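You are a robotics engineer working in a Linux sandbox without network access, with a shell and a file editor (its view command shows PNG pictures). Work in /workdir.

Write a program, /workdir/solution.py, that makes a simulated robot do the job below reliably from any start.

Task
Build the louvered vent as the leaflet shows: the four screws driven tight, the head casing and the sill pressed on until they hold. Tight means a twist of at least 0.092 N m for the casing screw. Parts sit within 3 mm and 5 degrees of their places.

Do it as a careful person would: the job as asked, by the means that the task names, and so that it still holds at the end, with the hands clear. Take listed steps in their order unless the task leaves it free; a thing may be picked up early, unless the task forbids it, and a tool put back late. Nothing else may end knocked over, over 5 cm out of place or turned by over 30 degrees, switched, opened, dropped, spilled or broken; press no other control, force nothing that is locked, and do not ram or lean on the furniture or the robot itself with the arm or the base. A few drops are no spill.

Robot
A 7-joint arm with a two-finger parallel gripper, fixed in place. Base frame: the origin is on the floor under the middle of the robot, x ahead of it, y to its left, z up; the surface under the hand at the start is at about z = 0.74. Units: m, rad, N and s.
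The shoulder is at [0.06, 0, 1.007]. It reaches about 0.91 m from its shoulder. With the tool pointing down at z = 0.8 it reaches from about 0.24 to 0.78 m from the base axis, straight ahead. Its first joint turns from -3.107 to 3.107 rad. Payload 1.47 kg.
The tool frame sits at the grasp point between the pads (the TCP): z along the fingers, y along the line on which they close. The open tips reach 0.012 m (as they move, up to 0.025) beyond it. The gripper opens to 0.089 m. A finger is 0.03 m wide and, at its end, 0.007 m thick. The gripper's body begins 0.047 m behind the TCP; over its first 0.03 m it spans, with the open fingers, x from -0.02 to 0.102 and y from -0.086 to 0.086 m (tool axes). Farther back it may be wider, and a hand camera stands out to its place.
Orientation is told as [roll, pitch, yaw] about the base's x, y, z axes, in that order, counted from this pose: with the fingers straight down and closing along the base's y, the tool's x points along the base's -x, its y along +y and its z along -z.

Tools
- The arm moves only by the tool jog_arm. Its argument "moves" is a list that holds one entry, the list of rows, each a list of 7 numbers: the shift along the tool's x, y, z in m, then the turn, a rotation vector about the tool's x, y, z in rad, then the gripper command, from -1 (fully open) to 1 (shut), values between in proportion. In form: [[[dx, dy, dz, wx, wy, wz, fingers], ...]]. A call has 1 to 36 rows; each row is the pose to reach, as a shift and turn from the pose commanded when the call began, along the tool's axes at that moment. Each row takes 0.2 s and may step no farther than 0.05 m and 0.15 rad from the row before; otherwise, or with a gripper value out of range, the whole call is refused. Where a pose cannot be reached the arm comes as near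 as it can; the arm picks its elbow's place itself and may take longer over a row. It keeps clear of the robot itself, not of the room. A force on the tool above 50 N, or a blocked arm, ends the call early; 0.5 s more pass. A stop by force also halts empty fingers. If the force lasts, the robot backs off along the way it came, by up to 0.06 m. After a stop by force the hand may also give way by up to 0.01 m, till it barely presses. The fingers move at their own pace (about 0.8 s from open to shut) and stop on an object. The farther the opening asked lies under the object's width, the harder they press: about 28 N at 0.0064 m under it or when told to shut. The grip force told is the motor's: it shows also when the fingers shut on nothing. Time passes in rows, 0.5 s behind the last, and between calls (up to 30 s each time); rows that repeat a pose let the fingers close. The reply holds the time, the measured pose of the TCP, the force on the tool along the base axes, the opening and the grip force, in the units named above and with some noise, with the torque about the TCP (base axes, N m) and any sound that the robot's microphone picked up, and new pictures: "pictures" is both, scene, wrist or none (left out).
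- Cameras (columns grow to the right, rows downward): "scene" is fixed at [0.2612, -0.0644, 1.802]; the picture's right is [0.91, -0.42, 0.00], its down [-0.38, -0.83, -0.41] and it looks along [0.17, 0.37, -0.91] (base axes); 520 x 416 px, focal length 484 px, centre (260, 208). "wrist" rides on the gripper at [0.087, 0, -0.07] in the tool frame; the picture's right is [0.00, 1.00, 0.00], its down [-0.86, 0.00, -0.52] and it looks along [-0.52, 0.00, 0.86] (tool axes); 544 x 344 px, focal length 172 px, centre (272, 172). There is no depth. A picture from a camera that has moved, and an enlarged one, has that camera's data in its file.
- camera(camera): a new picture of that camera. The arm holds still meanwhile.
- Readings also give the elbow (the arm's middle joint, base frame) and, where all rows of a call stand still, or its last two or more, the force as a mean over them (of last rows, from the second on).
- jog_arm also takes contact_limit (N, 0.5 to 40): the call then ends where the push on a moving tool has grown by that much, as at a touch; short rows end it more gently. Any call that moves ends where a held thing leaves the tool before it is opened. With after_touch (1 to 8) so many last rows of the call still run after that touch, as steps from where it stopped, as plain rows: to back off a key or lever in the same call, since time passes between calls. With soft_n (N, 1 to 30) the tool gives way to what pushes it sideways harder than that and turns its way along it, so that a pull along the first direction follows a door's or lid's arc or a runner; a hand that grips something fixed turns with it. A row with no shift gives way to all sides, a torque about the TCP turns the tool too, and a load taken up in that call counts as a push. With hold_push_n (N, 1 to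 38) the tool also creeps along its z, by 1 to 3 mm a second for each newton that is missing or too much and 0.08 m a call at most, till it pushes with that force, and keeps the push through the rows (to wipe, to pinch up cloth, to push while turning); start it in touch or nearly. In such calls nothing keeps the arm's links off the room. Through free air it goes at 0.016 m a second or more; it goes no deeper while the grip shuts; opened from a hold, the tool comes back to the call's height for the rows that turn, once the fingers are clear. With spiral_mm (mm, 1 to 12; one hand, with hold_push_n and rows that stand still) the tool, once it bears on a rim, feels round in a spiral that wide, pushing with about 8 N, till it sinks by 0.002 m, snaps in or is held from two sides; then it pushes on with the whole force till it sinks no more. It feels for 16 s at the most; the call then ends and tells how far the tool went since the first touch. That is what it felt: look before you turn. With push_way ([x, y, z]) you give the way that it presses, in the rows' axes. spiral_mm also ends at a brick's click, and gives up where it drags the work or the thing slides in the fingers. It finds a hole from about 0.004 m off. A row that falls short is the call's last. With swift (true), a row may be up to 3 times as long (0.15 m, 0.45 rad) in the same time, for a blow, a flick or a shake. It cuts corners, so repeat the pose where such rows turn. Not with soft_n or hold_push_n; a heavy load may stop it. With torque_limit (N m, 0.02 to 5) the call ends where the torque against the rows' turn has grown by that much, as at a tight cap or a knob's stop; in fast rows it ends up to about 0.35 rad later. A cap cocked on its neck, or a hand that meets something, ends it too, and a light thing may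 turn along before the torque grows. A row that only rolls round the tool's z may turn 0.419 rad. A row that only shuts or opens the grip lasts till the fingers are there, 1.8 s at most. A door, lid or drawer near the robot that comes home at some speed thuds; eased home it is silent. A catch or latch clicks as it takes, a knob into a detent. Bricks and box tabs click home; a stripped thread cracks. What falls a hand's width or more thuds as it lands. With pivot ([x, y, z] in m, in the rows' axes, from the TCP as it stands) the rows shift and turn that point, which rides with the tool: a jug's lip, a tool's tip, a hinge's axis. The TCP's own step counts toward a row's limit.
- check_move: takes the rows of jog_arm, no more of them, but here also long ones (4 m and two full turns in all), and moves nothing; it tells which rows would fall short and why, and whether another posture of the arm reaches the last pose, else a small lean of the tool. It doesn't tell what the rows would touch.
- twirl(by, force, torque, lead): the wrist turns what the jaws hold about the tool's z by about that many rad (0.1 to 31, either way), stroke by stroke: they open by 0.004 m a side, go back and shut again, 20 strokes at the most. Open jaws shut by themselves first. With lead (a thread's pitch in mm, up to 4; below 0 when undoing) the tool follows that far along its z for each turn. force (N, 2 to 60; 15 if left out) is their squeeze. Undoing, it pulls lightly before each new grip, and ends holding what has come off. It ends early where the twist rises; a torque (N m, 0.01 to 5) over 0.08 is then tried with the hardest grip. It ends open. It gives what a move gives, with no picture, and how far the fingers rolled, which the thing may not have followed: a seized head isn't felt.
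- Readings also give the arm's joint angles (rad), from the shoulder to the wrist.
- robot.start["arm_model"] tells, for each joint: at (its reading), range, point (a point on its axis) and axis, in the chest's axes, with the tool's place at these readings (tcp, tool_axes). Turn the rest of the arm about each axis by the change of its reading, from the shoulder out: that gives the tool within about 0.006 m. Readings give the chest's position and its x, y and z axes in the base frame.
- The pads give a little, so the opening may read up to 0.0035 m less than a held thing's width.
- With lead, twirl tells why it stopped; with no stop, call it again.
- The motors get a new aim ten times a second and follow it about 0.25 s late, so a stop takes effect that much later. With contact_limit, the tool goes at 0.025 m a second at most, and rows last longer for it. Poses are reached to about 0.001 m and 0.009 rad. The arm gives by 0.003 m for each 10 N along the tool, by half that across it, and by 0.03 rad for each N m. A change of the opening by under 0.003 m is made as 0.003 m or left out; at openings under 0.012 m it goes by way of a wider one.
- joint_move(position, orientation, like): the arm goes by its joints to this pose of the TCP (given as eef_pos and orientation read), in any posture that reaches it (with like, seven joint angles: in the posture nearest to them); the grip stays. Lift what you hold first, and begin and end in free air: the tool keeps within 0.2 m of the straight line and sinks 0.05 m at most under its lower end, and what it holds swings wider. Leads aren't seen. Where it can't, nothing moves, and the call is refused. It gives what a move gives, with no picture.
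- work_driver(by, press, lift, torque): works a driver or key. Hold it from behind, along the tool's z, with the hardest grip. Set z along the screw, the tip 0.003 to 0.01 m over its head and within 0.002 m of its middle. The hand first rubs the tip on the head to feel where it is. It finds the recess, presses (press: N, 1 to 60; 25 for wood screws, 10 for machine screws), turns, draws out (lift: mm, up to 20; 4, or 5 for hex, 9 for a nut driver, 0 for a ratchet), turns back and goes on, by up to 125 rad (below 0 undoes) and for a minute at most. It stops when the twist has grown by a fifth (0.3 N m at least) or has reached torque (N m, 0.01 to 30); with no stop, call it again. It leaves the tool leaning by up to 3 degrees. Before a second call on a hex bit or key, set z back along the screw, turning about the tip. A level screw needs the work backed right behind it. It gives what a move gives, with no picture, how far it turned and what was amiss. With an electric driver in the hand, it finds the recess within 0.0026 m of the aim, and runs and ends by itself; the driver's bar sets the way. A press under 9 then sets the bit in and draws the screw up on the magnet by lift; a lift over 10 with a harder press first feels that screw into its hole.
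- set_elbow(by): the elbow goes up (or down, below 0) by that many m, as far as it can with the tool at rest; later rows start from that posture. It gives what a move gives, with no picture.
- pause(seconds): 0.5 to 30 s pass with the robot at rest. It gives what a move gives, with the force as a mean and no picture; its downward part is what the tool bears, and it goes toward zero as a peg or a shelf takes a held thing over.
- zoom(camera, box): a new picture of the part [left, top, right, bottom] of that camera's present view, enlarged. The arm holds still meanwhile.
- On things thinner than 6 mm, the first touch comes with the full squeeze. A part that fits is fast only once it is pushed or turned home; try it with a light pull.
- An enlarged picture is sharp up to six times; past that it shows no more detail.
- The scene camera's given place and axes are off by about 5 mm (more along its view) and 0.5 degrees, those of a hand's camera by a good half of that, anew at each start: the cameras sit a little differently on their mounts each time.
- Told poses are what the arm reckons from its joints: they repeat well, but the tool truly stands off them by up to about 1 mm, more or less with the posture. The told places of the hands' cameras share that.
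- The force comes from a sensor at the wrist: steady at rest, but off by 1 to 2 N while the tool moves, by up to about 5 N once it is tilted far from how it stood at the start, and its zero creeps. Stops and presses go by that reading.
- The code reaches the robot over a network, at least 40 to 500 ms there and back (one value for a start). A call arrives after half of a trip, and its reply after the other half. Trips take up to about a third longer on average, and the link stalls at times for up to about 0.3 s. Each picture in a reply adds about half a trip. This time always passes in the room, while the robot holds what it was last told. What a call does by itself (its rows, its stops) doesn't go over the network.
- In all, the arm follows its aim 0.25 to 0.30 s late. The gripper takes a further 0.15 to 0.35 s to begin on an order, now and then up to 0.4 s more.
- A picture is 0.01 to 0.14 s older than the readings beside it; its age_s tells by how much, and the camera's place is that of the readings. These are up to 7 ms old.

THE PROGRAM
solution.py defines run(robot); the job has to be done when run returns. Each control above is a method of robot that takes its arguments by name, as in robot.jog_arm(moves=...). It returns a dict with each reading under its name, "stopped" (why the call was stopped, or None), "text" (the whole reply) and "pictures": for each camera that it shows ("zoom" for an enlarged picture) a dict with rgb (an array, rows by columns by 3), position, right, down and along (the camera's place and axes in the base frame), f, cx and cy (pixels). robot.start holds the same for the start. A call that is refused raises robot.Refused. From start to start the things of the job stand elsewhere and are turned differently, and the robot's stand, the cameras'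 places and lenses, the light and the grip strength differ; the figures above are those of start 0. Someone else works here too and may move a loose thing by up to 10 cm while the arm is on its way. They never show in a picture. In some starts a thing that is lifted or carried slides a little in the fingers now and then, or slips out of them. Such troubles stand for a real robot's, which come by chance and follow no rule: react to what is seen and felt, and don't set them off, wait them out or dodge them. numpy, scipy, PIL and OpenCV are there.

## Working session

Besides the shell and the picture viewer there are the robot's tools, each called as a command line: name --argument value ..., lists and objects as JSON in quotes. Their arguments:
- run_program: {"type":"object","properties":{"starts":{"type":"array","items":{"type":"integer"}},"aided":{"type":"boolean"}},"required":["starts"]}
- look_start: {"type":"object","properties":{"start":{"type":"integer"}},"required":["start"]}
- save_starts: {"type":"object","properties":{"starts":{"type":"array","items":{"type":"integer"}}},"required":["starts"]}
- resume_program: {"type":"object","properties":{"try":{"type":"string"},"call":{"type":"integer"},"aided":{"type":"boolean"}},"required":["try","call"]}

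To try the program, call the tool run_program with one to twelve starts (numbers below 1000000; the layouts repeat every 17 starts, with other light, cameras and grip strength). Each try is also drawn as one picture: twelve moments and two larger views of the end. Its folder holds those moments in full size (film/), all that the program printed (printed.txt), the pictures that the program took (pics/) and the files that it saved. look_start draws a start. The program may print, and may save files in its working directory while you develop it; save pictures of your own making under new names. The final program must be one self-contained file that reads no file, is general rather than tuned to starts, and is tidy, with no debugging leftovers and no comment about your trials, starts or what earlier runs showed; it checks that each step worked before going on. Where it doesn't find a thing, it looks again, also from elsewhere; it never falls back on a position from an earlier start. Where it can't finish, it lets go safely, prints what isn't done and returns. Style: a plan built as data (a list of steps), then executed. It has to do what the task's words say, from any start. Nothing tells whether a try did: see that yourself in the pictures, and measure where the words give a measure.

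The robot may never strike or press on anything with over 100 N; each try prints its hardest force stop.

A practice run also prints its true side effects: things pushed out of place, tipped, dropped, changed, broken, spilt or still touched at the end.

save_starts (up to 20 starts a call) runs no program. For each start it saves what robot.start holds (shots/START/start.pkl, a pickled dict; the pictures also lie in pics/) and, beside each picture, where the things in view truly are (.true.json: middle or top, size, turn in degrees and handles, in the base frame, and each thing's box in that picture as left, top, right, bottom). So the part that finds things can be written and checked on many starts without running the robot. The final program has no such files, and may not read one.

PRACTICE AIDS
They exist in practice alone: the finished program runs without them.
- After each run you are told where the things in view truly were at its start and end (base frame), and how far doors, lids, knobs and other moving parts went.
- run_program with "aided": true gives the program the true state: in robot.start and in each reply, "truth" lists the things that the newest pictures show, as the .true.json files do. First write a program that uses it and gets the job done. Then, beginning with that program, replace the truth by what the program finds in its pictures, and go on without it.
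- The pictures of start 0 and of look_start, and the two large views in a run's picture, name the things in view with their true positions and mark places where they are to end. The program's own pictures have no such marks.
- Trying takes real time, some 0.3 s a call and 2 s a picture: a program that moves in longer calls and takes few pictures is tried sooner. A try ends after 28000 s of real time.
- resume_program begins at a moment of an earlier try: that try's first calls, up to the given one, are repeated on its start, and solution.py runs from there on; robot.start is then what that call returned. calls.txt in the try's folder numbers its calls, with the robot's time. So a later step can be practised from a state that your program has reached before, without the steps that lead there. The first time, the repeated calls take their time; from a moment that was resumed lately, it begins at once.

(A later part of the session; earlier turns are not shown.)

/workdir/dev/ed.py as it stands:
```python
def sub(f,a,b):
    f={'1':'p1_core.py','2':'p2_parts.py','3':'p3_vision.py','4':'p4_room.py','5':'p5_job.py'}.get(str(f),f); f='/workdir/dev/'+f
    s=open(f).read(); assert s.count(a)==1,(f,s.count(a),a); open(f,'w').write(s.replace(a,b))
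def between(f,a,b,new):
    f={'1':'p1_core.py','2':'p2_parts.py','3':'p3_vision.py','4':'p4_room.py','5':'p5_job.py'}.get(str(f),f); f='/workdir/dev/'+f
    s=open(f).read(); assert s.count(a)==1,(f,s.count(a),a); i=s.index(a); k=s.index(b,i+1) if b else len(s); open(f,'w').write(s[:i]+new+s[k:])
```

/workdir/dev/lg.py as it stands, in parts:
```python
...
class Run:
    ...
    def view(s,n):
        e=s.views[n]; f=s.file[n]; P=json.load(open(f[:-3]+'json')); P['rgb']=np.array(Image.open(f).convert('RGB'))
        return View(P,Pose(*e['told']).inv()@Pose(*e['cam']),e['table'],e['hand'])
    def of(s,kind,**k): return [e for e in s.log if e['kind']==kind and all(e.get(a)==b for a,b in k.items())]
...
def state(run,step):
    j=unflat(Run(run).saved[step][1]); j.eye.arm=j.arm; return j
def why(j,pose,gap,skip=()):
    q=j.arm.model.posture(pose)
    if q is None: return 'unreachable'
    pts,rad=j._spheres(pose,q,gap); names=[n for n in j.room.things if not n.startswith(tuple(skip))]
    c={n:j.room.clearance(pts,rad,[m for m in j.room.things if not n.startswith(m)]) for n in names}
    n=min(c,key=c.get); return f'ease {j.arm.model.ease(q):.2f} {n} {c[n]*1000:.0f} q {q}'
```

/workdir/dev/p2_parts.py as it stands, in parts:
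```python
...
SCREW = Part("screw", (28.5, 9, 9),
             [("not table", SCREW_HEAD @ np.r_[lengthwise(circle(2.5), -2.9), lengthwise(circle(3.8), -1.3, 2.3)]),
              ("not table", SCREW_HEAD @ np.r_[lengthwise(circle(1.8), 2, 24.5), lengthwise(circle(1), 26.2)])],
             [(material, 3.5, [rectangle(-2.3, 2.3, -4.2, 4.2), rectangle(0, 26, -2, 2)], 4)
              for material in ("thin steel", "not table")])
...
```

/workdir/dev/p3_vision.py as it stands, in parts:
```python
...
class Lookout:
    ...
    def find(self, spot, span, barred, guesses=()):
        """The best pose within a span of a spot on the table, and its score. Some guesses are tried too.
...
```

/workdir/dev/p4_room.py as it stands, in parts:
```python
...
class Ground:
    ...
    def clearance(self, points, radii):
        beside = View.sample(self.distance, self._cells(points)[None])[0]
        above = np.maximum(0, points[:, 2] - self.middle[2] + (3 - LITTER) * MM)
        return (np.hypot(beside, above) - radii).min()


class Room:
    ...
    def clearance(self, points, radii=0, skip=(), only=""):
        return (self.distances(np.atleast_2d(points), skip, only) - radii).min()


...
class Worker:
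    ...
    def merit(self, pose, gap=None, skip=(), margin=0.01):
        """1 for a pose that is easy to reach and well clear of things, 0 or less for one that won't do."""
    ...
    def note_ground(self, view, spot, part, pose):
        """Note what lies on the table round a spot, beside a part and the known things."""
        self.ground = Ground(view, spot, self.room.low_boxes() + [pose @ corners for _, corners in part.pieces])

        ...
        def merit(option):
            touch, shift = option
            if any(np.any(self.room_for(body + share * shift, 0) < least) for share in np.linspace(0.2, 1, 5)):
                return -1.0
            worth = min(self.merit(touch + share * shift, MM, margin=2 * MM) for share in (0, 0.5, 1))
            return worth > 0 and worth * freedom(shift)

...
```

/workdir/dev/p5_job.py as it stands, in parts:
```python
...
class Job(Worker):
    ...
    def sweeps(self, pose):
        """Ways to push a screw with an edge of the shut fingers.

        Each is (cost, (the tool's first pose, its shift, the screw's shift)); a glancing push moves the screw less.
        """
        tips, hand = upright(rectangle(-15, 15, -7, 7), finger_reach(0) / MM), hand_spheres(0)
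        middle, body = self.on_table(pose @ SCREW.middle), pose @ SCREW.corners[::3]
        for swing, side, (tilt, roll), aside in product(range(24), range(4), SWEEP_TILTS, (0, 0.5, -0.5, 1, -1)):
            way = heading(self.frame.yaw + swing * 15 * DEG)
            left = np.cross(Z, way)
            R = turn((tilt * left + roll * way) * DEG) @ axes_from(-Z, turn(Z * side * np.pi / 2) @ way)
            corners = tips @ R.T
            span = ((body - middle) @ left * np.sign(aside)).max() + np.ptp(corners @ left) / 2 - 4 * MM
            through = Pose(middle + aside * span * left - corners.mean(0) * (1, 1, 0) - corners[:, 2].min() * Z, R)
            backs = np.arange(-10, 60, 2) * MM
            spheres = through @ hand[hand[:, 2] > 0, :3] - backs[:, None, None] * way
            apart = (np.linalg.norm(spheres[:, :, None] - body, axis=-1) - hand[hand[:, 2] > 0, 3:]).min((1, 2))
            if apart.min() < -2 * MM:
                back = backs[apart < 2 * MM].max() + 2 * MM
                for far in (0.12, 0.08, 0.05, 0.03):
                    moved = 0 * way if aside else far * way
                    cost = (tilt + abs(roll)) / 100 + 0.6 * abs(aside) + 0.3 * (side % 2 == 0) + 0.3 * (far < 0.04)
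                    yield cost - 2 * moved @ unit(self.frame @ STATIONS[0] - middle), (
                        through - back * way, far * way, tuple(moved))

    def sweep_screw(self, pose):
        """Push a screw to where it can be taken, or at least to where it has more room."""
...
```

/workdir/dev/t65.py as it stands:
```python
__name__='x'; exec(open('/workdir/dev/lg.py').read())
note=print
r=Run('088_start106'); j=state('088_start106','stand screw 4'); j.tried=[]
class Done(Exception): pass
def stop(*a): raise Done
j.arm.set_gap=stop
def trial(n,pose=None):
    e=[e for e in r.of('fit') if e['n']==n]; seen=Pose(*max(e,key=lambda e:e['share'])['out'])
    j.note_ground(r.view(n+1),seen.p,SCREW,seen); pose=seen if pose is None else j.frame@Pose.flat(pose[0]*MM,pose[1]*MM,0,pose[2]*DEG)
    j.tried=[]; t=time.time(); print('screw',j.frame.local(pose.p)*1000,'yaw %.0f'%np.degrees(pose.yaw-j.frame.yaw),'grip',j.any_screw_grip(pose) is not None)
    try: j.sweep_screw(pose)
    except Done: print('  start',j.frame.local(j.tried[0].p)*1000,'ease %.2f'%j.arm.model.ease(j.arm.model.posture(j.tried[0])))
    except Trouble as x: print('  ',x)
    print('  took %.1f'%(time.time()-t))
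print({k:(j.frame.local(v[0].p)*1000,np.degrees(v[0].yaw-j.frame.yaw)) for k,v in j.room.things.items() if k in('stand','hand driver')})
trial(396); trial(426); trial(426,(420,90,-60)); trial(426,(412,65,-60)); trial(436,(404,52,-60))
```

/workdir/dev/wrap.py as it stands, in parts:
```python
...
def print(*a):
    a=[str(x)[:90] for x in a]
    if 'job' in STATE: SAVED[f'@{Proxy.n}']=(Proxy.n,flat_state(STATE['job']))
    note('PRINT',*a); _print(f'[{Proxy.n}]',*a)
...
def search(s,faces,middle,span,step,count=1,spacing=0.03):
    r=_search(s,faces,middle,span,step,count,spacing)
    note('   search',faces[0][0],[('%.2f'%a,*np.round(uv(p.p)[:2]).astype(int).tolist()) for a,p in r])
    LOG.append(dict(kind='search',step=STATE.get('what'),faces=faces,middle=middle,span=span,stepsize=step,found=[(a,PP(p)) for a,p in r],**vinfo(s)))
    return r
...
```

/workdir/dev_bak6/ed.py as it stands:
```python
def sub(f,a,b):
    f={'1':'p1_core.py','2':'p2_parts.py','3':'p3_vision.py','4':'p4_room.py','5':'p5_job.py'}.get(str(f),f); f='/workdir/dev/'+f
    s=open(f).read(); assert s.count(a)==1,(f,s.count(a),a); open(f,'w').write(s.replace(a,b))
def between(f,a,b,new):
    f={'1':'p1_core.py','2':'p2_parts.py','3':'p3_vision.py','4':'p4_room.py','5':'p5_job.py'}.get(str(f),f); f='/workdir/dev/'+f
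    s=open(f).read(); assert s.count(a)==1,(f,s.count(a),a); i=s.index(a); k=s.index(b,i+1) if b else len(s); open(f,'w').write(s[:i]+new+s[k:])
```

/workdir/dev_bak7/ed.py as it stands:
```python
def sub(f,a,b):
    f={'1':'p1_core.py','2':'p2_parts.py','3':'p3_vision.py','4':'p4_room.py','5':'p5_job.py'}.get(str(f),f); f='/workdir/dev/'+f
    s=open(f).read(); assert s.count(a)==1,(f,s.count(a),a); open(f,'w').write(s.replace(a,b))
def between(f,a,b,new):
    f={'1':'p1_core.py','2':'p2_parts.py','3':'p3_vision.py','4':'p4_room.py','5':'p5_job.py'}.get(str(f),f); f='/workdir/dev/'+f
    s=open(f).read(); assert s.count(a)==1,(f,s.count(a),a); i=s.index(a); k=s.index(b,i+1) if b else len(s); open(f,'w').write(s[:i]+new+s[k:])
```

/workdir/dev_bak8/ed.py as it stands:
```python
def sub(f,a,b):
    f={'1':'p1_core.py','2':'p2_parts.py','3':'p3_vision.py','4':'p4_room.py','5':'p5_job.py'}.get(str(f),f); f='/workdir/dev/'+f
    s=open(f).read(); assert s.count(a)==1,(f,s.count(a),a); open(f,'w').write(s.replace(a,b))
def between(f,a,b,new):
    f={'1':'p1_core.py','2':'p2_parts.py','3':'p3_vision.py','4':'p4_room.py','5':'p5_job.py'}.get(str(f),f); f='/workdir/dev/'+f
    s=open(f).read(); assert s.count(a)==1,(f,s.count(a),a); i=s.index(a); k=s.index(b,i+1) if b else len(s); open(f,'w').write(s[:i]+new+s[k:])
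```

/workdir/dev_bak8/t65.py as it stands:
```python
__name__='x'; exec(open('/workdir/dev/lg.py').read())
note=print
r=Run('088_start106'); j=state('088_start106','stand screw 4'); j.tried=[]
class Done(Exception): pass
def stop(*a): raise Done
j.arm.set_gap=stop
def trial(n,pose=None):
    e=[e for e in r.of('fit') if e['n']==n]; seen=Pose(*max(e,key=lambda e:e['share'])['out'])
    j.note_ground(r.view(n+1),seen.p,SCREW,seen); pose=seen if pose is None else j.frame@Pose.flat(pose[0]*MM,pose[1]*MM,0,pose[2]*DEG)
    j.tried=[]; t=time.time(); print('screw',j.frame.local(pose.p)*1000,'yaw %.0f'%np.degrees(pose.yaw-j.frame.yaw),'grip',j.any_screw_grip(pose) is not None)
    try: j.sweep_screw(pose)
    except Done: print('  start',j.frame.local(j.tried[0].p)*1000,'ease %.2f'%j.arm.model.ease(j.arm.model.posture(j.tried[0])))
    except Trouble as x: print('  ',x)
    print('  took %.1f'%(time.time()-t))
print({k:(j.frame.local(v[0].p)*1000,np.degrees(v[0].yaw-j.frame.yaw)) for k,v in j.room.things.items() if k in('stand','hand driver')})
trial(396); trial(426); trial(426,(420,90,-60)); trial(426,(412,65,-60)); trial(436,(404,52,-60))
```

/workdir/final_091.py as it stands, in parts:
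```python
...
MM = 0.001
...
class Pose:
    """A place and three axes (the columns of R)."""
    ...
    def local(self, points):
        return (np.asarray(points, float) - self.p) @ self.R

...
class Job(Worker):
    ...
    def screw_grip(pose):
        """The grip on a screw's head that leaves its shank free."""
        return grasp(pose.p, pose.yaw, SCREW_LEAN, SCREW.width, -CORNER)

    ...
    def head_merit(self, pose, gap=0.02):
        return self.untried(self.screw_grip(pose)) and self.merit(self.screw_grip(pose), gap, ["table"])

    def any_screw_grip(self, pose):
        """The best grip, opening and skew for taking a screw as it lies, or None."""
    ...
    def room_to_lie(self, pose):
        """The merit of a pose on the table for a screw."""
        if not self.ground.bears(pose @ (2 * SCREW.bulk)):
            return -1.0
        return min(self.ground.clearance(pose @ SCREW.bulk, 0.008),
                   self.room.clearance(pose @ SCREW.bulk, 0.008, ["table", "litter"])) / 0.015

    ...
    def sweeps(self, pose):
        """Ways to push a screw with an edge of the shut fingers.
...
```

View /workdir/pics/a.png

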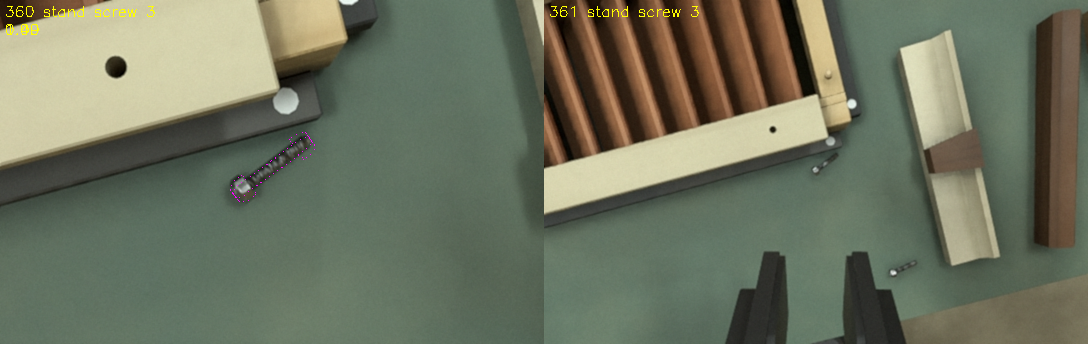

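```bash
cd /workdir/dev && diff <(sed -n '/def sweeps/,/def insert_screw/p' ../final_087.py) <(sed -n '/def sweeps/,/def insert_screw/p' ../final_091.py); grep -n "FRAME_BOXES" -A3 p2_parts.py; grep -n "def hand_spheres" -A28 p4_room.py;  cat > t67.py <<'EOF'
__name__='x'; exec(open('/workdir/dev/lg.py').read())
note=print
r=Run('092_start118'); j=state('092_start118','stand screw 3'); j.tried=[]
n=360
e=[e for e in r.of('fit') if e['n']==n]; pose=Pose(*max(e,key=lambda e:e['share'])['out'])
j.note_ground(r.view(n+1),pose.p,SCREW,pose)
print('yaw',np.degrees(pose.yaw-j.frame.yaw),'clear',j.room.clearance(pose@SCREW.bulk,0,["table","litter"]))
print('head',j.head_merit(pose),j.head_merit(pose,.015),why(j,j.screw_grip(pose),0.015,['table']),'any',j.any_screw_grip(pose))
rows=[]; import collections; c=collections.Counter()
for cost,(start,shift,moved) in j.sweeps(pose):
    w=j.room_to_lie(pose+shift)
    if w<=0: c['lie']+=1; continue
    for share in np.linspace(0,1,7):
        if w>0: w=min(w,j.merit(start+share*shift,MM,["table"],6*MM))
    if w>0: rows.append((cost,w,j.frame.local(start.p)*1000,j.frame.R.T@shift*1000,any(moved),j.any_screw_grip(pose+np.array(moved)) is not None if any(moved) else None))
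    else: c['merit']+=1
for x in sorted(rows,key=lambda x:x[0])[:20]: print('%.2f %.2f'%x[:2],*x[2:])
print(len(rows),c)
EOF
timeout 500 python3 t67.py
```

```text
2c2,5
<         """Ways to push a screw with an edge of the shut fingers: (cost, (the tool's first pose, its shift))."""
---
>         """Ways to push a screw with an edge of the shut fingers.
> 
>         Each is (cost, (the tool's first pose, its shift, the screw's shift)); a glancing push moves the screw less.
>         """
18c21
<                     gain = far * way @ unit(self.frame @ STATIONS[0] - middle)
---
>                     moved = 0 * way if aside else far * way
20c23,24
<                     yield cost - 5 * gain * (1 - abs(aside)), (through - back * way, far * way)
---
>                     yield cost - 2 * moved @ unit(self.frame @ STATIONS[0] - middle), (
>                         through - back * way, far * way, tuple(moved))
23c27,34
<         """Push a screw to where it has more room, if possible toward the front of the frame."""
---
>         """Push a screw to where it can be taken, or at least to where it has more room."""
>         @cache
>         def prospect(moved):
>             choice = self.any_screw_grip(pose + moved)
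>             if choice:
>                 return 0.7 + 0.3 * self.merit(*choice[:2], ["table"])
>             return min(0.4, 10 * self.room.clearance((pose + moved) @ SCREW.bulk, 0, ["table", "litter"]))
> 
25c36
<             start, shift = option
---
>             start, shift, moved = option
30c41
<             return worth
---
>             return worth > 0 and worth ** 0.25 * prospect(moved) * (1 if any(moved) else 0.4)
32c43
<         start, shift = self.choose(self.sweeps(pose), "take or shift the screw", merit)
---
>         start, shift, _ = self.choose(self.sweeps(pose), "take or shift the screw", merit)
89:FRAME_BOXES = [*((u - 3, u + 3, v - 3, v + 3, 50, 58) for u, v in PEGS),
90-               *((-165, 165, v - 9, v + 9, 0, 50) for v in (-73, 73)),
91-               *((u - 9, u + 9, -82, 82, 0, 50) for u in (-156, 156)),
92-               *((-157, 157, v - 9, v + 9, 0, 16) for v in (-90, 90)),
yaw 21.604076059975366 clear -0.0009389389757507513
head -1.7211585319665867 -1.7211585319665867 ease 0.32 litter -32 q [ 0.8  0.5  0.   2.2 -1.6  0.9  2.6] any None
0.30 0.24 [ 111.4 -116.6   25. ] [50.  0.  0.] False None
0.30 0.24 [ 111.4 -116.6   25. ] [50.  0.  0.] False None
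0.45 0.24 [ 113.9 -116.6   26. ] [50.  0.  0.] False None
0.45 0.15 [ 115.4 -122.8   28. ] [50.  0.  0.] False None
0.45 0.24 [ 113.9 -116.6   26. ] [50.  0.  0.] False None
0.45 0.15 [ 115.4 -122.8   28. ] [50.  0.  0.] False None
0.60 0.12 [ 111.4 -116.6   25. ] [30.  0.  0.] False None
0.60 0.76 [ 115.4 -126.    25. ] [50.  0.  0.] False None
0.60 0.12 [ 111.4 -116.6   25. ] [30.  0.  0.] False None
0.60 0.45 [ 115.4 -126.    25. ] [50.  0.  0.] False None
0.60 0.47 [ 120.3 -128.7   25. ] [48.3 12.9  0. ] False None
0.60 0.47 [ 120.3 -128.7   25. ] [48.3 12.9  0. ] False None
0.60 0.53 [ 164.8 -116.8   25. ] [-115.9  -31.1    0. ] False None
0.60 0.53 [ 164.8 -116.8   25. ] [-77.3 -20.7   0. ] False None
0.60 0.27 [ 164.8 -116.8   25. ] [-48.3 -12.9   0. ] False None
0.60 0.53 [ 164.8 -116.8   25. ] [-115.9  -31.1    0. ] False None
0.60 0.53 [ 164.8 -116.8   25. ] [-77.3 -20.7   0. ] False None
0.60 0.27 [ 164.8 -116.8   25. ] [-48.3 -12.9   0. ] False None
0.60 0.45 [ 112.6 -122.2   25. ] [ 48.3 -12.9   0. ] False None
0.65 0.41 [ 121.8 -122.8   28.8] [50.  0.  0.] False None
103 Counter({'lie': 7838, 'merit': 3723})
```

```bash
cd /workdir/dev && cat > e_.py <<'EOF'
from ed import *
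sub(5,"""            span = ((body - middle) @ left * np.sign(aside)).max() + np.ptp(corners @ left) / 2 - 4 * MM
""","""            half = np.ptp(corners @ left) / 2
            span = ((body - middle) @ left * np.sign(aside)).max() + half - 4 * MM
""")
sub(5,"""                    moved = 0 * way if aside else far * way
""","""                    moved = far * way * (abs(aside) * span < half - 3 * MM)
""")
sub(5,"""            return min(0.4, 10 * self.room.clearance((pose + moved) @ SCREW.bulk, 0, ["table", "litter"]))
""","""            return np.clip(10 * self.room.clearance((pose + moved) @ SCREW.bulk, 0, ["table", "litter"]), 0.2, 0.4)
""")
sub(5,"(1 if any(moved) else 0.4)","(1 if any(moved) else 0.6)")
EOF
python3 e_.py && cat >> t67.py <<'EOF'
class Done(Exception): pass
def stop(*a): raise Done
j.arm.set_gap=stop
try: j.sweep_screw(pose)
except Done: print('  start',j.frame.local(j.tried[0].p)*1000)
EOF
timeout 500 python3 t67.py; python3 t65.py
```

```text
yaw 21.604076059975366 clear -0.0009389389757507513
head -1.7211585319665867 -1.7211585319665867 ease 0.32 litter -32 q [ 0.8  0.5  0.   2.2 -1.6  0.9  2.6] any None
0.39 0.24 [ 111.4 -116.6   25. ] [50.  0.  0.] True True
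0.39 0.24 [ 111.4 -116.6   25. ] [50.  0.  0.] True True
0.54 0.24 [ 113.9 -116.6   26. ] [50.  0.  0.] True True
0.54 0.15 [ 115.4 -122.8   28. ] [50.  0.  0.] True True
0.54 0.24 [ 113.9 -116.6   26. ] [50.  0.  0.] True True
0.54 0.15 [ 115.4 -122.8   28. ] [50.  0.  0.] True True
0.60 0.76 [ 115.4 -126.    25. ] [50.  0.  0.] False None
0.60 0.45 [ 115.4 -126.    25. ] [50.  0.  0.] False None
0.60 0.47 [ 120.3 -128.7   25. ] [48.3 12.9  0. ] False None
0.60 0.47 [ 120.3 -128.7   25. ] [48.3 12.9  0. ] False None
0.60 0.53 [ 164.8 -116.8   25. ] [-115.9  -31.1    0. ] False None
0.60 0.53 [ 164.8 -116.8   25. ] [-77.3 -20.7   0. ] False None
0.60 0.27 [ 164.8 -116.8   25. ] [-48.3 -12.9   0. ] False None
0.60 0.53 [ 164.8 -116.8   25. ] [-115.9  -31.1    0. ] False None
0.60 0.53 [ 164.8 -116.8   25. ] [-77.3 -20.7   0. ] False None
0.60 0.27 [ 164.8 -116.8   25. ] [-48.3 -12.9   0. ] False None
0.60 0.45 [ 112.6 -122.2   25. ] [ 48.3 -12.9   0. ] False None
0.65 0.12 [ 111.4 -116.6   25. ] [30.  0.  0.] True False
0.65 0.12 [ 111.4 -116.6   25. ] [30.  0.  0.] True False
0.74 0.41 [ 121.8 -122.8   28.8] [50.  0.  0.] True True
103 Counter({'lie': 7838, 'merit': 3723})
   SWEEP [50.  0.  0.] [ 0.  0. -1.] 0.7007799789890545
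  start [ 111.4 -116.6   25. ]
{'stand': (array([253. ,  50.7,   4.1]), np.float64(0.10337490457138725)), 'hand driver': (array([333.6,  50.8,   4.1]), np.float64(85.10337490457137))}
screw [439.3 135.9   0. ] yaw -70 grip False
   SWEEP [ -0. -50.   0.] [ 0.   0.6 -0.8] 0.22235283693122965
  start [460.4 109.   23.7] ease 0.26
  took 12.9
screw [437.9 102.5   0. ] yaw -81 grip False
   SWEEP [ -0. -80.   0.] [ 0.   0.5 -0.9] 0.8564459395545378
  start [439.7 112.6  25.2] ease 0.19
  took 5.9
screw [420.  90.   0.] yaw -60 grip False
   SWEEP [ -0. -50.   0.] [ 0.   0.5 -0.9] 0.8985654060055216
  start [425.8  99.5  25.2] ease 0.43
  took 5.8
screw [412.  65.   0.] yaw -60 grip False
   SWEEP [ 12.9 -48.3   0. ] [-0.1  0.5 -0.9] 1.0
  start [420.4  75.9  25.2] ease 0.41
  took 7.5
screw [404.  52.   0.] yaw -60 grip False
   SWEEP [ -0. -50.   0.] [ 0.   0.3 -1. ] 0.4508737537843343
  start [419.3  59.5  26. ] ease 0.41
  took 11.9
```

```bash
cd /workdir && python3 - <<'EOF'
import glob,re,collections
c=collections.Counter()
for f in sorted(glob.glob('runs/0[6-9]*/log.txt')):
    t=open(f).read()
    for m in re.finditer(r'== (slat \d)(.*?)(?=\] == |\Z)',t,re.S):
        body=m.group(2)
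        k=body.find('shut slat True')
        if k<0: continue
        sh=[float(x) for x in re.findall(r'feel short (-?[\d.]+)',body[k:])]
        n=0
        while n<len(sh) and sh[n]>9: n+=1
        c[n]+=1
        if n>=2: print(f.split('/')[1],m.group(1),sh[:24],re.findall(r'PRINT (.*)',body)[:2])
print(sorted(c.items()))
EOF
grep -n "^class Ground" -A62 dev/p3_vision.py; grep -n "SLIDE =" -B3 -A3 dev/p*.py
```

```text
061_start42 slat 4 [20.5, 18.4, 25.5, 21.8, 0.3, 6.0] []
061_start43 slat 6 [33.1, 17.0, 4.5, 5.6] []
066_start62 slat 7 [21.9, 20.6, 23.4, 24.5, -0.7, 4.6] []
066_start62 slat 8 [17.3, 15.0, 17.8, -0.0, 4.6] []
069_start64 slat 3 [20.1, 19.1, 26.6, 29.5, 0.3, 5.9] []
069_start68 slat 6 [19.6, 20.1, 20.4, 22.7, 0.6, 6.1] []
069_start69 slat 9 [14.2, 13.9, 0.7, 5.7] []
069_start72 slat 7 [15.2, 15.7, 1.8, 6.5] []
069_start73 slat 8 [14.6, 12.3, 15.9, 17.2, -0.0, 6.6] []
082_start78 slat 7 [18.7, 19.5, 15.5, 20.2, 0.3, 5.2] []
082_start86 slat 4 [18.5, 21.0, 16.7, 21.2, 1.2, 6.4] []
084_start89 slat 8 [14.3, 11.4, 14.8, 16.6, -0.5, 5.4] []
084_start89 slat 9 [14.7, 9.6, 14.0, -0.2, 5.4] []
084_start93 slat 8 [11.8, 18.2, 11.9, 15.8, 0.1, 7.0] []
088_start101 slat 3 [20.9, 17.5, 19.7, 20.2, 0.2, 5.2] []
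[(0, 548), (1, 18), (2, 3), (3, 2), (4, 10)]
dev/p4_room.py-4-
dev/p4_room.py-5-TABLE = 0.74
dev/p4_room.py-6-LITTER = 31
dev/p4_room.py:7:SLIDE = 22 * MM
dev/p4_room.py-8-RISES = (0, 0.075, 0.1, 0.125, 0.15, 0.18, 0.21, 0.25, 0.3, 0.36, 0.44)
dev/p4_room.py-9-FLAT = (20 * MM, 20 * MM, 0, 0, 0, 0.3)
dev/p4_room.py-10-ANYHOW = (3 * MM, 3 * MM, 3 * MM, 0.1, 0.1, 0.1)
```

```bash
cd /workdir && python3 - <<'EOF'
import glob,re,collections
for run,slat in (('066_start62','slat 7'),('069_start64','slat 3'),('069_start68','slat 6'),('082_start78','slat 7'),('082_start86','slat 4'),('084_start93','slat 8'),('088_start101','slat 3')):
    t=open(f'runs/{run}/log.txt').read()
    body=re.search(r'== '+slat+r'(.*?)(?=\] == |\Z)',t,re.S).group(1)
    print(run,slat)
    for l in body[body.find('shut slat'):].split('\n')[:11]:
        l=re.sub(r"jog_arm \{.*?\} stop: stopped in |q \[.*","",l); print('   ',l[:130])
EOF
grep -n "^SLAT\|^GROOVE\|^RACK\|^SLAT_FOOT" -A1 dev/p2_parts.py; grep -n "^class Ground" -A62 dev/p*.py | cut -d- -f3- | head -70; grep -n "def grasp" -A16 dev/p*.py | cut -d- -f3-
```

```text
066_start62 slat 7
    shut slat True 6.8 tool z [-34.  -1. -94.]
    [164]     row 2: touch [] F [-0.3, 0.6, 1.0] M [-0.13, -0.02, 0.1] gap 0.0068 z 0.829
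    [164]    feel short 21.9 tcp [144.9  -7.1  88.3] 
    [166]     row 2: touch [] F [-0.7, -0.2, 1.0] M [-0.1, -0.01, 0.1] gap 0.0071 z 0.8294
    [166]    feel short 20.6 tcp [142.6  -7.1  88.7] 
    [168]     row 2: touch [] F [-1.5, 0.1, 1.9] M [-0.08, 0.01, 0.08] gap 0.0068 z 0.8292
    [168]    feel short 23.4 tcp [146.8  -7.2  88.5] 
    [170]     row 2: touch [] F [0.2, 1.4, 1.8] M [-0.06, -0.1, 0.04] gap 0.0068 z 0.831
    [170]    feel short 24.5 tcp [146.5  -3.8  90.3] 
    [172]    feel short -0.7 tcp [129.3  -9.3  71.9] 
    [178]    feel short 4.6 tcp [115.6   5.   71.7] 
069_start64 slat 3
    shut slat True 6.7 tool z [-34.  -0. -94.]
    [99]     row 2: touch [] F [-0.8, -1.9, 2.0] M [0.04, 0.14, 0.07] gap 0.0067 z 0.8265
    [99]    feel short 20.1 tcp [31.6 -7.2 86.9] 
    [101]     row 2: touch [] F [0.0, -0.6, -0.3] M [0.06, 0.1, 0.11] gap 0.0067 z 0.8265
    [101]    feel short 19.1 tcp [30.1 -7.1 86.9] 
    [103]     row 2: touch [] F [0.7, -0.2, 0.0] M [0.05, 0.06, 0.07] gap 0.0067 z 0.8295
    [103]    feel short 26.6 tcp [37.9 -6.6 89.9] 
    [105]     row 2: touch [] F [0.2, 0.4, 0.7] M [0.1, 0.01, 0.05] gap 0.0067 z 0.833
    [105]    feel short 29.5 tcp [38.4 -3.6 93.4] 
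    [107]    feel short 0.3 tcp [17.8 -9.3 72.6] 
    [113]     row 2: touch [] F [0.7, -0.9, 0.4] M [0.06, 0.07, 0.04] gap 0.0 z 0.8126
069_start68 slat 6
    shut slat True 6.8 tool z [-17.   0. -98.]
    [153]     row 2: touch [] F [-1.0, 0.2, -0.5] M [0.05, 0.1, 0.11] gap 0.0068 z 0.8262
    [153]    feel short 19.6 tcp [115.7  -3.3  86.8] 
    [155]     row 2: touch [] F [0.2, 0.4, -0.6] M [-0.03, 0.04, 0.05] gap 0.0068 z 0.8274
    [155]    feel short 20.1 tcp [115.1  -3.2  88. ] 
    [157]     row 2: touch [] F [-2.1, 0.2, 2.2] M [0.03, 0.17, 0.08] gap 0.0068 z 0.8265
    [157]    feel short 20.4 tcp [116.6  -3.2  87.1] 
    [159]     row 2: touch [] F [0.2, 0.5, 1.2] M [0.08, 0.04, 0.1] gap 0.0072 z 0.8289
    [159]    feel short 22.7 tcp [117.4  -0.2  89.5] 
    [161]    feel short 0.6 tcp [102.5  -5.8  73.1] 
    [167]     row 2: touch [] F [-0.1, 0.9, 0.2] M [-0.06, 0.04, 0.02] gap 0.0 z 0.8123
082_start78 slat 7
    shut slat True 7.1 tool z [-34.  -1. -94.]
    [164]     row 2: touch [] F [0.2, -0.1, 0.4] M [0.0, 0.12, 0.11] gap 0.0068 z 0.8269
    [164]    feel short 18.7 tcp [142.2  -8.2  86.8] 
    [166]     row 2: touch [] F [-0.3, 0.1, -0.1] M [-0.03, 0.23, 0.14] gap 0.0068 z 0.8271
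    [166]    feel short 19.5 tcp [143.2  -8.2  87. ] 
    [168]     row 2: touch [] F [0.3, -0.3, -0.6] M [-0.12, 0.21, 0.19] gap 0.0068 z 0.8263
    [168]    feel short 15.5 tcp [138.4  -8.6  86.2] 
    [170]     row 2: touch [] F [0.8, 1.0, 0.6] M [0.02, 0.11, 0.11] gap 0.0071 z 0.8291
    [170]    feel short 20.2 tcp [142.3  -4.5  89. ] 
    [172]    feel short 0.3 tcp [129.1 -10.3  73.9] 
    [178]     row 2: touch [] F [0.8, 0.5, 0.5] M [-0.07, 0.16, 0.08] gap 0.0 z 0.8129
082_start86 slat 4
    shut slat True 7.1 tool z [-17.  -1. -98.]
    [116]     row 2: touch [] F [-0.5, -1.3, -0.4] M [0.2, 0.08, -0.06] gap 0.0069 z 0.8267
    [116]    feel short 18.5 tcp [58.1 -3.7 87.9] 
    [118]     row 2: touch [] F [-0.7, -1.9, 0.5] M [0.25, 0.08, -0.12] gap 0.0069 z 0.8275
    [118]    feel short 21.0 tcp [60.9 -3.2 88.7] 
    [120]     row 2: touch [] F [-0.1, -1.5, -1.1] M [0.06, 0.07, -0.1] gap 0.0069 z 0.8263
    [120]    feel short 16.7 tcp [56.  -3.7 87.5] 
    [122]     row 2: touch [] F [0.1, -0.4, -0.3] M [0.14, 0.07, -0.06] gap 0.0071 z 0.8286
    [122]    feel short 21.2 tcp [60.  -0.8 89.8] 
    [124]    feel short 1.2 tcp [46.4 -5.6 75.1] 
    [130]     row 2: touch [] F [0.4, -1.1, 0.3] M [0.17, 0.05, -0.02] gap 0.0 z 0.8122
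084_start93 slat 8
    shut slat True 6.8 tool z [-34.  -0. -94.]
    [186]     row 1: touch [] F [-0.9, 1.3, 0.3] M [-0.17, 0.02, -0.04] gap 0.0068 z 0.8302
    [186]    feel short 11.8 tcp [173.4  -7.4  91.2] 
    [188]     row 1: touch [] F [-0.1, 0.8, 0.6] M [-0.13, -0.02, -0.07] gap 0.0068 z 0.8335
    [188]    feel short 18.2 tcp [179.1  -6.7  94.5] 
    [190]     row 1: touch [] F [-0.7, 0.8, 0.7] M [-0.12, 0.01, -0.03] gap 0.0068 z 0.8307
    [190]    feel short 11.9 tcp [173.   -7.1  91.7] 
    [192]     row 1: touch [] F [0.0, 0.9, 1.7] M [-0.08, -0.06, 0.0] gap 0.0072 z 0.8328
    [192]    feel short 15.8 tcp [176.4  -4.2  93.8] 
    [194]    feel short 0.1 tcp [165.4  -9.2  82.7] 
    [200]     row 2: touch [] F [-0.2, 0.2, 1.2] M [-0.06, -0.03, -0.02] gap 0.0 z 0.812
088_start101 slat 3
    shut slat True 7.3 tool z [-34.  -0. -94.]
    [98]     row 2: touch [] F [-1.2, -1.3, 1.2] M [0.12, 0.0, -0.06] gap 0.0067 z 0.8278
    [98]    feel short 20.9 tcp [32.4 -7.  87.7] 
    [100]     row 2: touch [] F [-0.3, -0.2, -0.2] M [0.0, -0.04, -0.04] gap 0.0067 z 0.8267
    [100]    feel short 17.5 tcp [28.8 -7.2 86.6] 
    [102]     row 2: touch [] F [-2.7, -0.3, 0.7] M [-0.03, 0.16, 0.02] gap 0.0073 z 0.8268
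    [102]    feel short 19.7 tcp [31.7 -7.1 86.7] 
    [104]     row 2: touch [] F [-0.4, 0.4, 0.7] M [0.19, -0.01, 0.05] gap 0.0073 z 0.8291
    [104]    feel short 20.2 tcp [30.2 -3.9 89. ] 
    [106]    feel short 0.2 tcp [17.8 -9.  73.1] 
    [112]     row 2: touch [] F [0.3, -0.4, 0.1] M [0.02, -0.01, 0.0] gap 0.0 z 0.8127
94:GROOVE_MOUTHS = (23.65 + 28 * (np.arange(9) - 4)) * MM
95:GROOVE_LENGTH = 62.8 * MM
96:RACK_SLOTS = 28 * (np.arange(9) - 4) * MM
97:RACK_BOXES = [(-80, 80, -135, 135, 0, 4), (-80, -67.5, -135, 135, 0, 25), (67.5, 80, -135, 135, 0, 25),
98-              *((-80, 80, max(y - 10, -135), min(y + 10, 135), 0, 25) for y in range(-126, 127, 28))]
99:RACK_HEIGHT = 25 * MM
100:SLAT_FOOT = 5 * MM
101-PEG_HEIGHT = 8 * MM
--
116:SLAT = Part("slat", (131, 7, 58), [
117-    ("slat", np.r_[lengthwise(rectangle(-3.5, 3.5, 7, 51), -65.5, 65.5),
--
121:RACK = Part("rack", (131, 231, 63), [("slat", SLOTTED + y * Y) for y in RACK_SLOTS],
122-            [("slat", 45, [rectangle(-68, 68, y - 6, y + 6) for y in RACK_SLOTS / MM], 16)])
dev/p4_room.py:14:class Ground:
    """What lies on the table round a point, from a picture taken above it.

    known: the corners of convex things that are left out of it.
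    """

    SPAN = 0.16

    def __init__(self, view, middle, known=()):
        self.middle, self.eye = middle + 3 * MM * Z, view.camera.p
        table = view.flatten(view.likeness("table"), self.middle, self.SPAN, MM)[0]
        free = np.uint8(cv2.medianBlur(table, 3) > 0.2)
        self.table = cv2.morphologyEx(free, cv2.MORPH_OPEN, np.ones((5, 5), np.uint8))
        for corners in known:
            hull = cv2.convexHull(np.int32(self._cells(self._shadows(corners)[0]) + 0.5))
            cv2.fillConvexPoly(free, hull, 1)
            cv2.polylines(free, [hull], True, 1, thickness=4)
        self.open = cv2.distanceTransform(cv2.medianBlur(free, 9), cv2.DIST_L2, 5) * MM
        if self.table.any():
            cv2.fillConvexPoly(self.table, cv2.convexHull(cv2.findNonZero(self.table)), 1)
            free |= 1 - cv2.erode(self.table, np.ones((5, 5), np.uint8))
        self.distance = cv2.distanceTransform(free, cv2.DIST_L2, 5) * MM

    def _shadows(self, points):
        """Where on the table some points show in the picture, and how much enlarged."""
        scale = (self.eye[2] - self.middle[2]) / np.maximum(self.eye[2] - points[:, 2], MM)
        return self.eye + (points - self.eye) * scale[:, None], scale

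    def _cells(self, points):
        return (points - self.middle)[:, :2] / MM + int(self.SPAN / MM)

    def bears(self, points):
        return View.sample(self.table, self._cells(points)[None]).all()

    def shows_empty(self, points, radii):
        """Which spheres the camera has seen through, down to the table or to a known thing."""
        shadows, scale = self._shadows(points)
        return View.sample(self.open, self._cells(shadows)[None])[0] > (radii + 3 * MM) * scale

    def clearance(self, points, radii):
        beside = View.sample(self.distance, self._cells(points)[None])[0]
        above = np.maximum(0, points[:, 2] - self.middle[2] + (3 - LITTER) * MM)
        return (np.hypot(beside, above) - radii).min()


class Room:
    """The table and the things on it, as boxes: x, y and z limits (mm) in the axes of a pose."""

    def __init__(self):
        self.things = {}
        self.put("robot", Pose(), (-100, 110, -100, 100, 0, 1080))
        for name, top in (("table", 0), ("litter", LITTER), ("unseen", 270)):
            self.put(name, Pose(TABLE * Z), (-2000, 2000, -2000, 2000, -500, top))

    def put(self, name, pose, *boxes):
        low, high = np.reshape(boxes, (-1, 1, 3, 2)).transpose(3, 0, 1, 2) * MM
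        self.things[name] = (pose, (low + high) / 2, (high - low) / 2)

    def drop(self, name):
        self.things.pop(name, None)

    @contextmanager
    def having(self, name, pose, *boxes):
dev/p1_core.py:332:def grasp(point, yaw, lean, width, edge=0.0, roll=0.0):
    """The tool's pose that has the fingertips at a point: their middle, or a place along their edge.

    The camera points toward the yaw; a lean above 0 raises it, about the line on which the jaws close.
    """
    R = turn(heading(yaw) * roll) @ axes_from(-Z, heading(yaw)) @ turn(Y * lean)
    return Pose(np.asarray(point) + 3 * MM * Z - R @ (edge, 0, finger_reach(width) - 3 * MM), R)
```

```bash
cd /workdir && cat > solution.py <<'EOF'
import numpy as np
def run(robot):
    s=robot.start
    print(s['eef_pos'],s['orientation'],s['finger_gap'])
    for cam in ('wrist','scene'):
        r=robot.camera(camera=cam)
        for t in r.get('truth') or []:
            if 'slat' in t['name'] and t.get('centre',[0,0,0])[2]>0.785: print(cam,t)
    robot.zoom(camera='wrist',box=[172,100,372,344])
EOF
```

```text
(no output)
```

resume_program --try "091_start111" --call 129 --aided true

```text
start 111: the program ran to its end; ended at 267 s after 3 calls; force stops 0; side effects: vent slat4 is still touched; picture: runs/093_start111/film.png
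truly, at the start (base frame, m): louver slat middle [0.378, 0.15, 0.774], turned 0.0 degrees; louver slat middle [0.406, 0.15, 0.774], turned 0.0 degrees; louver slat middle [0.434, 0.15, 0.774], turned 0.0 degrees; louver slat middle [0.462, 0.15, 0.774], turned 0.0 degrees; louver slat middle [0.49, 0.15, 0.774], turned 0.0 degrees; louver slat middle [0.518, 0.15, 0.774], turned 0.0 degrees; louver slat middle [0.546, 0.15, 0.774], turned 0.0 degrees; louver slat middle [0.574, 0.15, 0.774], turned 0.0 degrees; louver slat middle [0.602, 0.15, 0.774], turned 0.0 degrees; side casing middle [0.346, -0.115, 0.746], turned -91.0 degrees; side casing middle [0.409, -0.129, 0.746], turned -87.0 degrees; head casing middle [0.43, -0.404, 0.755], turned -90.0 degrees; dark sill middle [0.402, -0.501, 0.753], turned 92.0 degrees; casing screw middle [0.348, -0.312, 0.743], turned -171.0 degrees; electric cross screwdriver middle [0.618, -0.418, 0.899], turned -88.0 degrees; way bar (green end pushed in: it drives in; red: o middle [0.613, -0.418, 0.848], slid to 0.005 (shut -0.005, open 0.005)
truly, at the end (base frame, m): louver slat middle [0.378, 0.15, 0.774], turned 0.0 degrees; louver slat middle [0.406, 0.15, 0.774], turned 0.0 degrees; louver slat middle [0.434, 0.15, 0.774], turned 0.0 degrees; louver slat middle [0.462, 0.15, 0.774], turned 0.0 degrees; louver slat middle [0.553, -0.218, 0.811], turned -88.0 degrees; louver slat middle [0.556, -0.149, 0.767], turned -90.0 degrees; louver slat middle [0.555, -0.121, 0.767], turned -90.0 degrees; louver slat middle [0.556, -0.093, 0.767], turned -90.0 degrees; louver slat middle [0.555, -0.065, 0.767], turned -90.0 degrees; side casing middle [0.346, -0.115, 0.746], turned -91.0 degrees; side casing middle [0.409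, -0.129, 0.746], turned -87.0 degrees; head casing middle [0.43, -0.404, 0.755], turned -90.0 degrees; dark sill middle [0.402, -0.501, 0.753], turned 92.0 degrees; vent frame middle [0.556, -0.15, 0.769], turned -90.0 degrees; electric cross screwdriver middle [0.618, -0.418, 0.899], turned -88.0 degrees; tool block middle [0.621, -0.46, 0.775], turned -88.0 degrees
truly, parts that move: way bar (green end pushed in: it drives in; red: o slides from -5 (shut) to 5 (open) mm: 5 at the start, 5 to 5 on the way, 5 at the end
[0.5477, -0.2565, 0.8456] [0.812, -0.242, -0.25] 0.0072
wrist {'name': 'louver slat', 'centre': [0.553, -0.218, 0.811], 'size': [0.007, 0.131, 0.058], 'yaw': -88.0, 'tilt': 50, 'foot_top_z': [0.785, 0.836]}
scene {'name': 'louver slat', 'centre': [0.553, -0.218, 0.811], 'size': [0.007, 0.131, 0.058], 'yaw': -88.0, 'tilt': 50, 'foot_top_z': [0.785, 0.836]}
```

resume_program --try "091_start111" --call 128 --aided true

```text
start 111: the program ran to its end; ended at 266 s after 3 calls; force stops 0; side effects: vent slat4 is still touched; picture: runs/094_start111/film.png
truly, at the start (base frame, m): louver slat middle [0.378, 0.15, 0.774], turned 0.0 degrees; louver slat middle [0.406, 0.15, 0.774], turned 0.0 degrees; louver slat middle [0.434, 0.15, 0.774], turned 0.0 degrees; louver slat middle [0.462, 0.15, 0.774], turned 0.0 degrees; louver slat middle [0.49, 0.15, 0.774], turned 0.0 degrees; louver slat middle [0.518, 0.15, 0.774], turned 0.0 degrees; louver slat middle [0.546, 0.15, 0.774], turned 0.0 degrees; louver slat middle [0.574, 0.15, 0.774], turned 0.0 degrees; louver slat middle [0.602, 0.15, 0.774], turned 0.0 degrees; side casing middle [0.346, -0.115, 0.746], turned -91.0 degrees; side casing middle [0.409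, -0.129, 0.746], turned -87.0 degrees; head casing middle [0.43, -0.404, 0.755], turned -90.0 degrees; dark sill middle [0.402, -0.501, 0.753], turned 92.0 degrees; casing screw middle [0.348, -0.312, 0.743], turned -171.0 degrees; electric cross screwdriver middle [0.618, -0.418, 0.899], turned -88.0 degrees; way bar (green end pushed in: it drives in; red: o middle [0.613, -0.418, 0.848], slid to 0.005 (shut -0.005, open 0.005)
truly, at the end (base frame, m): louver slat middle [0.378, 0.15, 0.774], turned 0.0 degrees; louver slat middle [0.406, 0.15, 0.774], turned 0.0 degrees; louver slat middle [0.434, 0.15, 0.774], turned 0.0 degrees; louver slat middle [0.462, 0.15, 0.774], turned 0.0 degrees; louver slat middle [0.553, -0.235, 0.826], turned -88.0 degrees; louver slat middle [0.556, -0.149, 0.767], turned -90.0 degrees; louver slat middle [0.555, -0.121, 0.767], turned -90.0 degrees; louver slat middle [0.556, -0.093, 0.767], turned -90.0 degrees; louver slat middle [0.555, -0.065, 0.767], turned -90.0 degrees; side casing middle [0.346, -0.115, 0.746], turned -91.0 degrees; side casing middle [0.409, -0.129, 0.746], turned -87.0 degrees; head casing middle [0.43, -0.404, 0.755], turned -90.0 degrees; dark sill middle [0.402, -0.501, 0.753], turned 92.0 degrees; vent frame middle [0.556, -0.15, 0.769], turned -90.0 degrees; electric cross screwdriver middle [0.618, -0.418, 0.899], turned -88.0 degrees; tool block middle [0.621, -0.46, 0.775], turned -88.0 degrees
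truly, parts that move: way bar (green end pushed in: it drives in; red: o slides from -5 (shut) to 5 (open) mm: 5 at the start, 5 to 5 on the way, 5 at the end
[0.5474, -0.2723, 0.861] [0.815, -0.242, -0.248] 0.0072
wrist {'name': 'louver slat', 'centre': [0.553, -0.235, 0.826], 'size': [0.007, 0.131, 0.058], 'yaw': -88.0, 'tilt': 50, 'foot_top_z': [0.801, 0.852]}
scene {'name': 'louver slat', 'centre': [0.553, -0.235, 0.826], 'size': [0.007, 0.131, 0.058], 'yaw': -88.0, 'tilt': 50, 'foot_top_z': [0.801, 0.852]}
```

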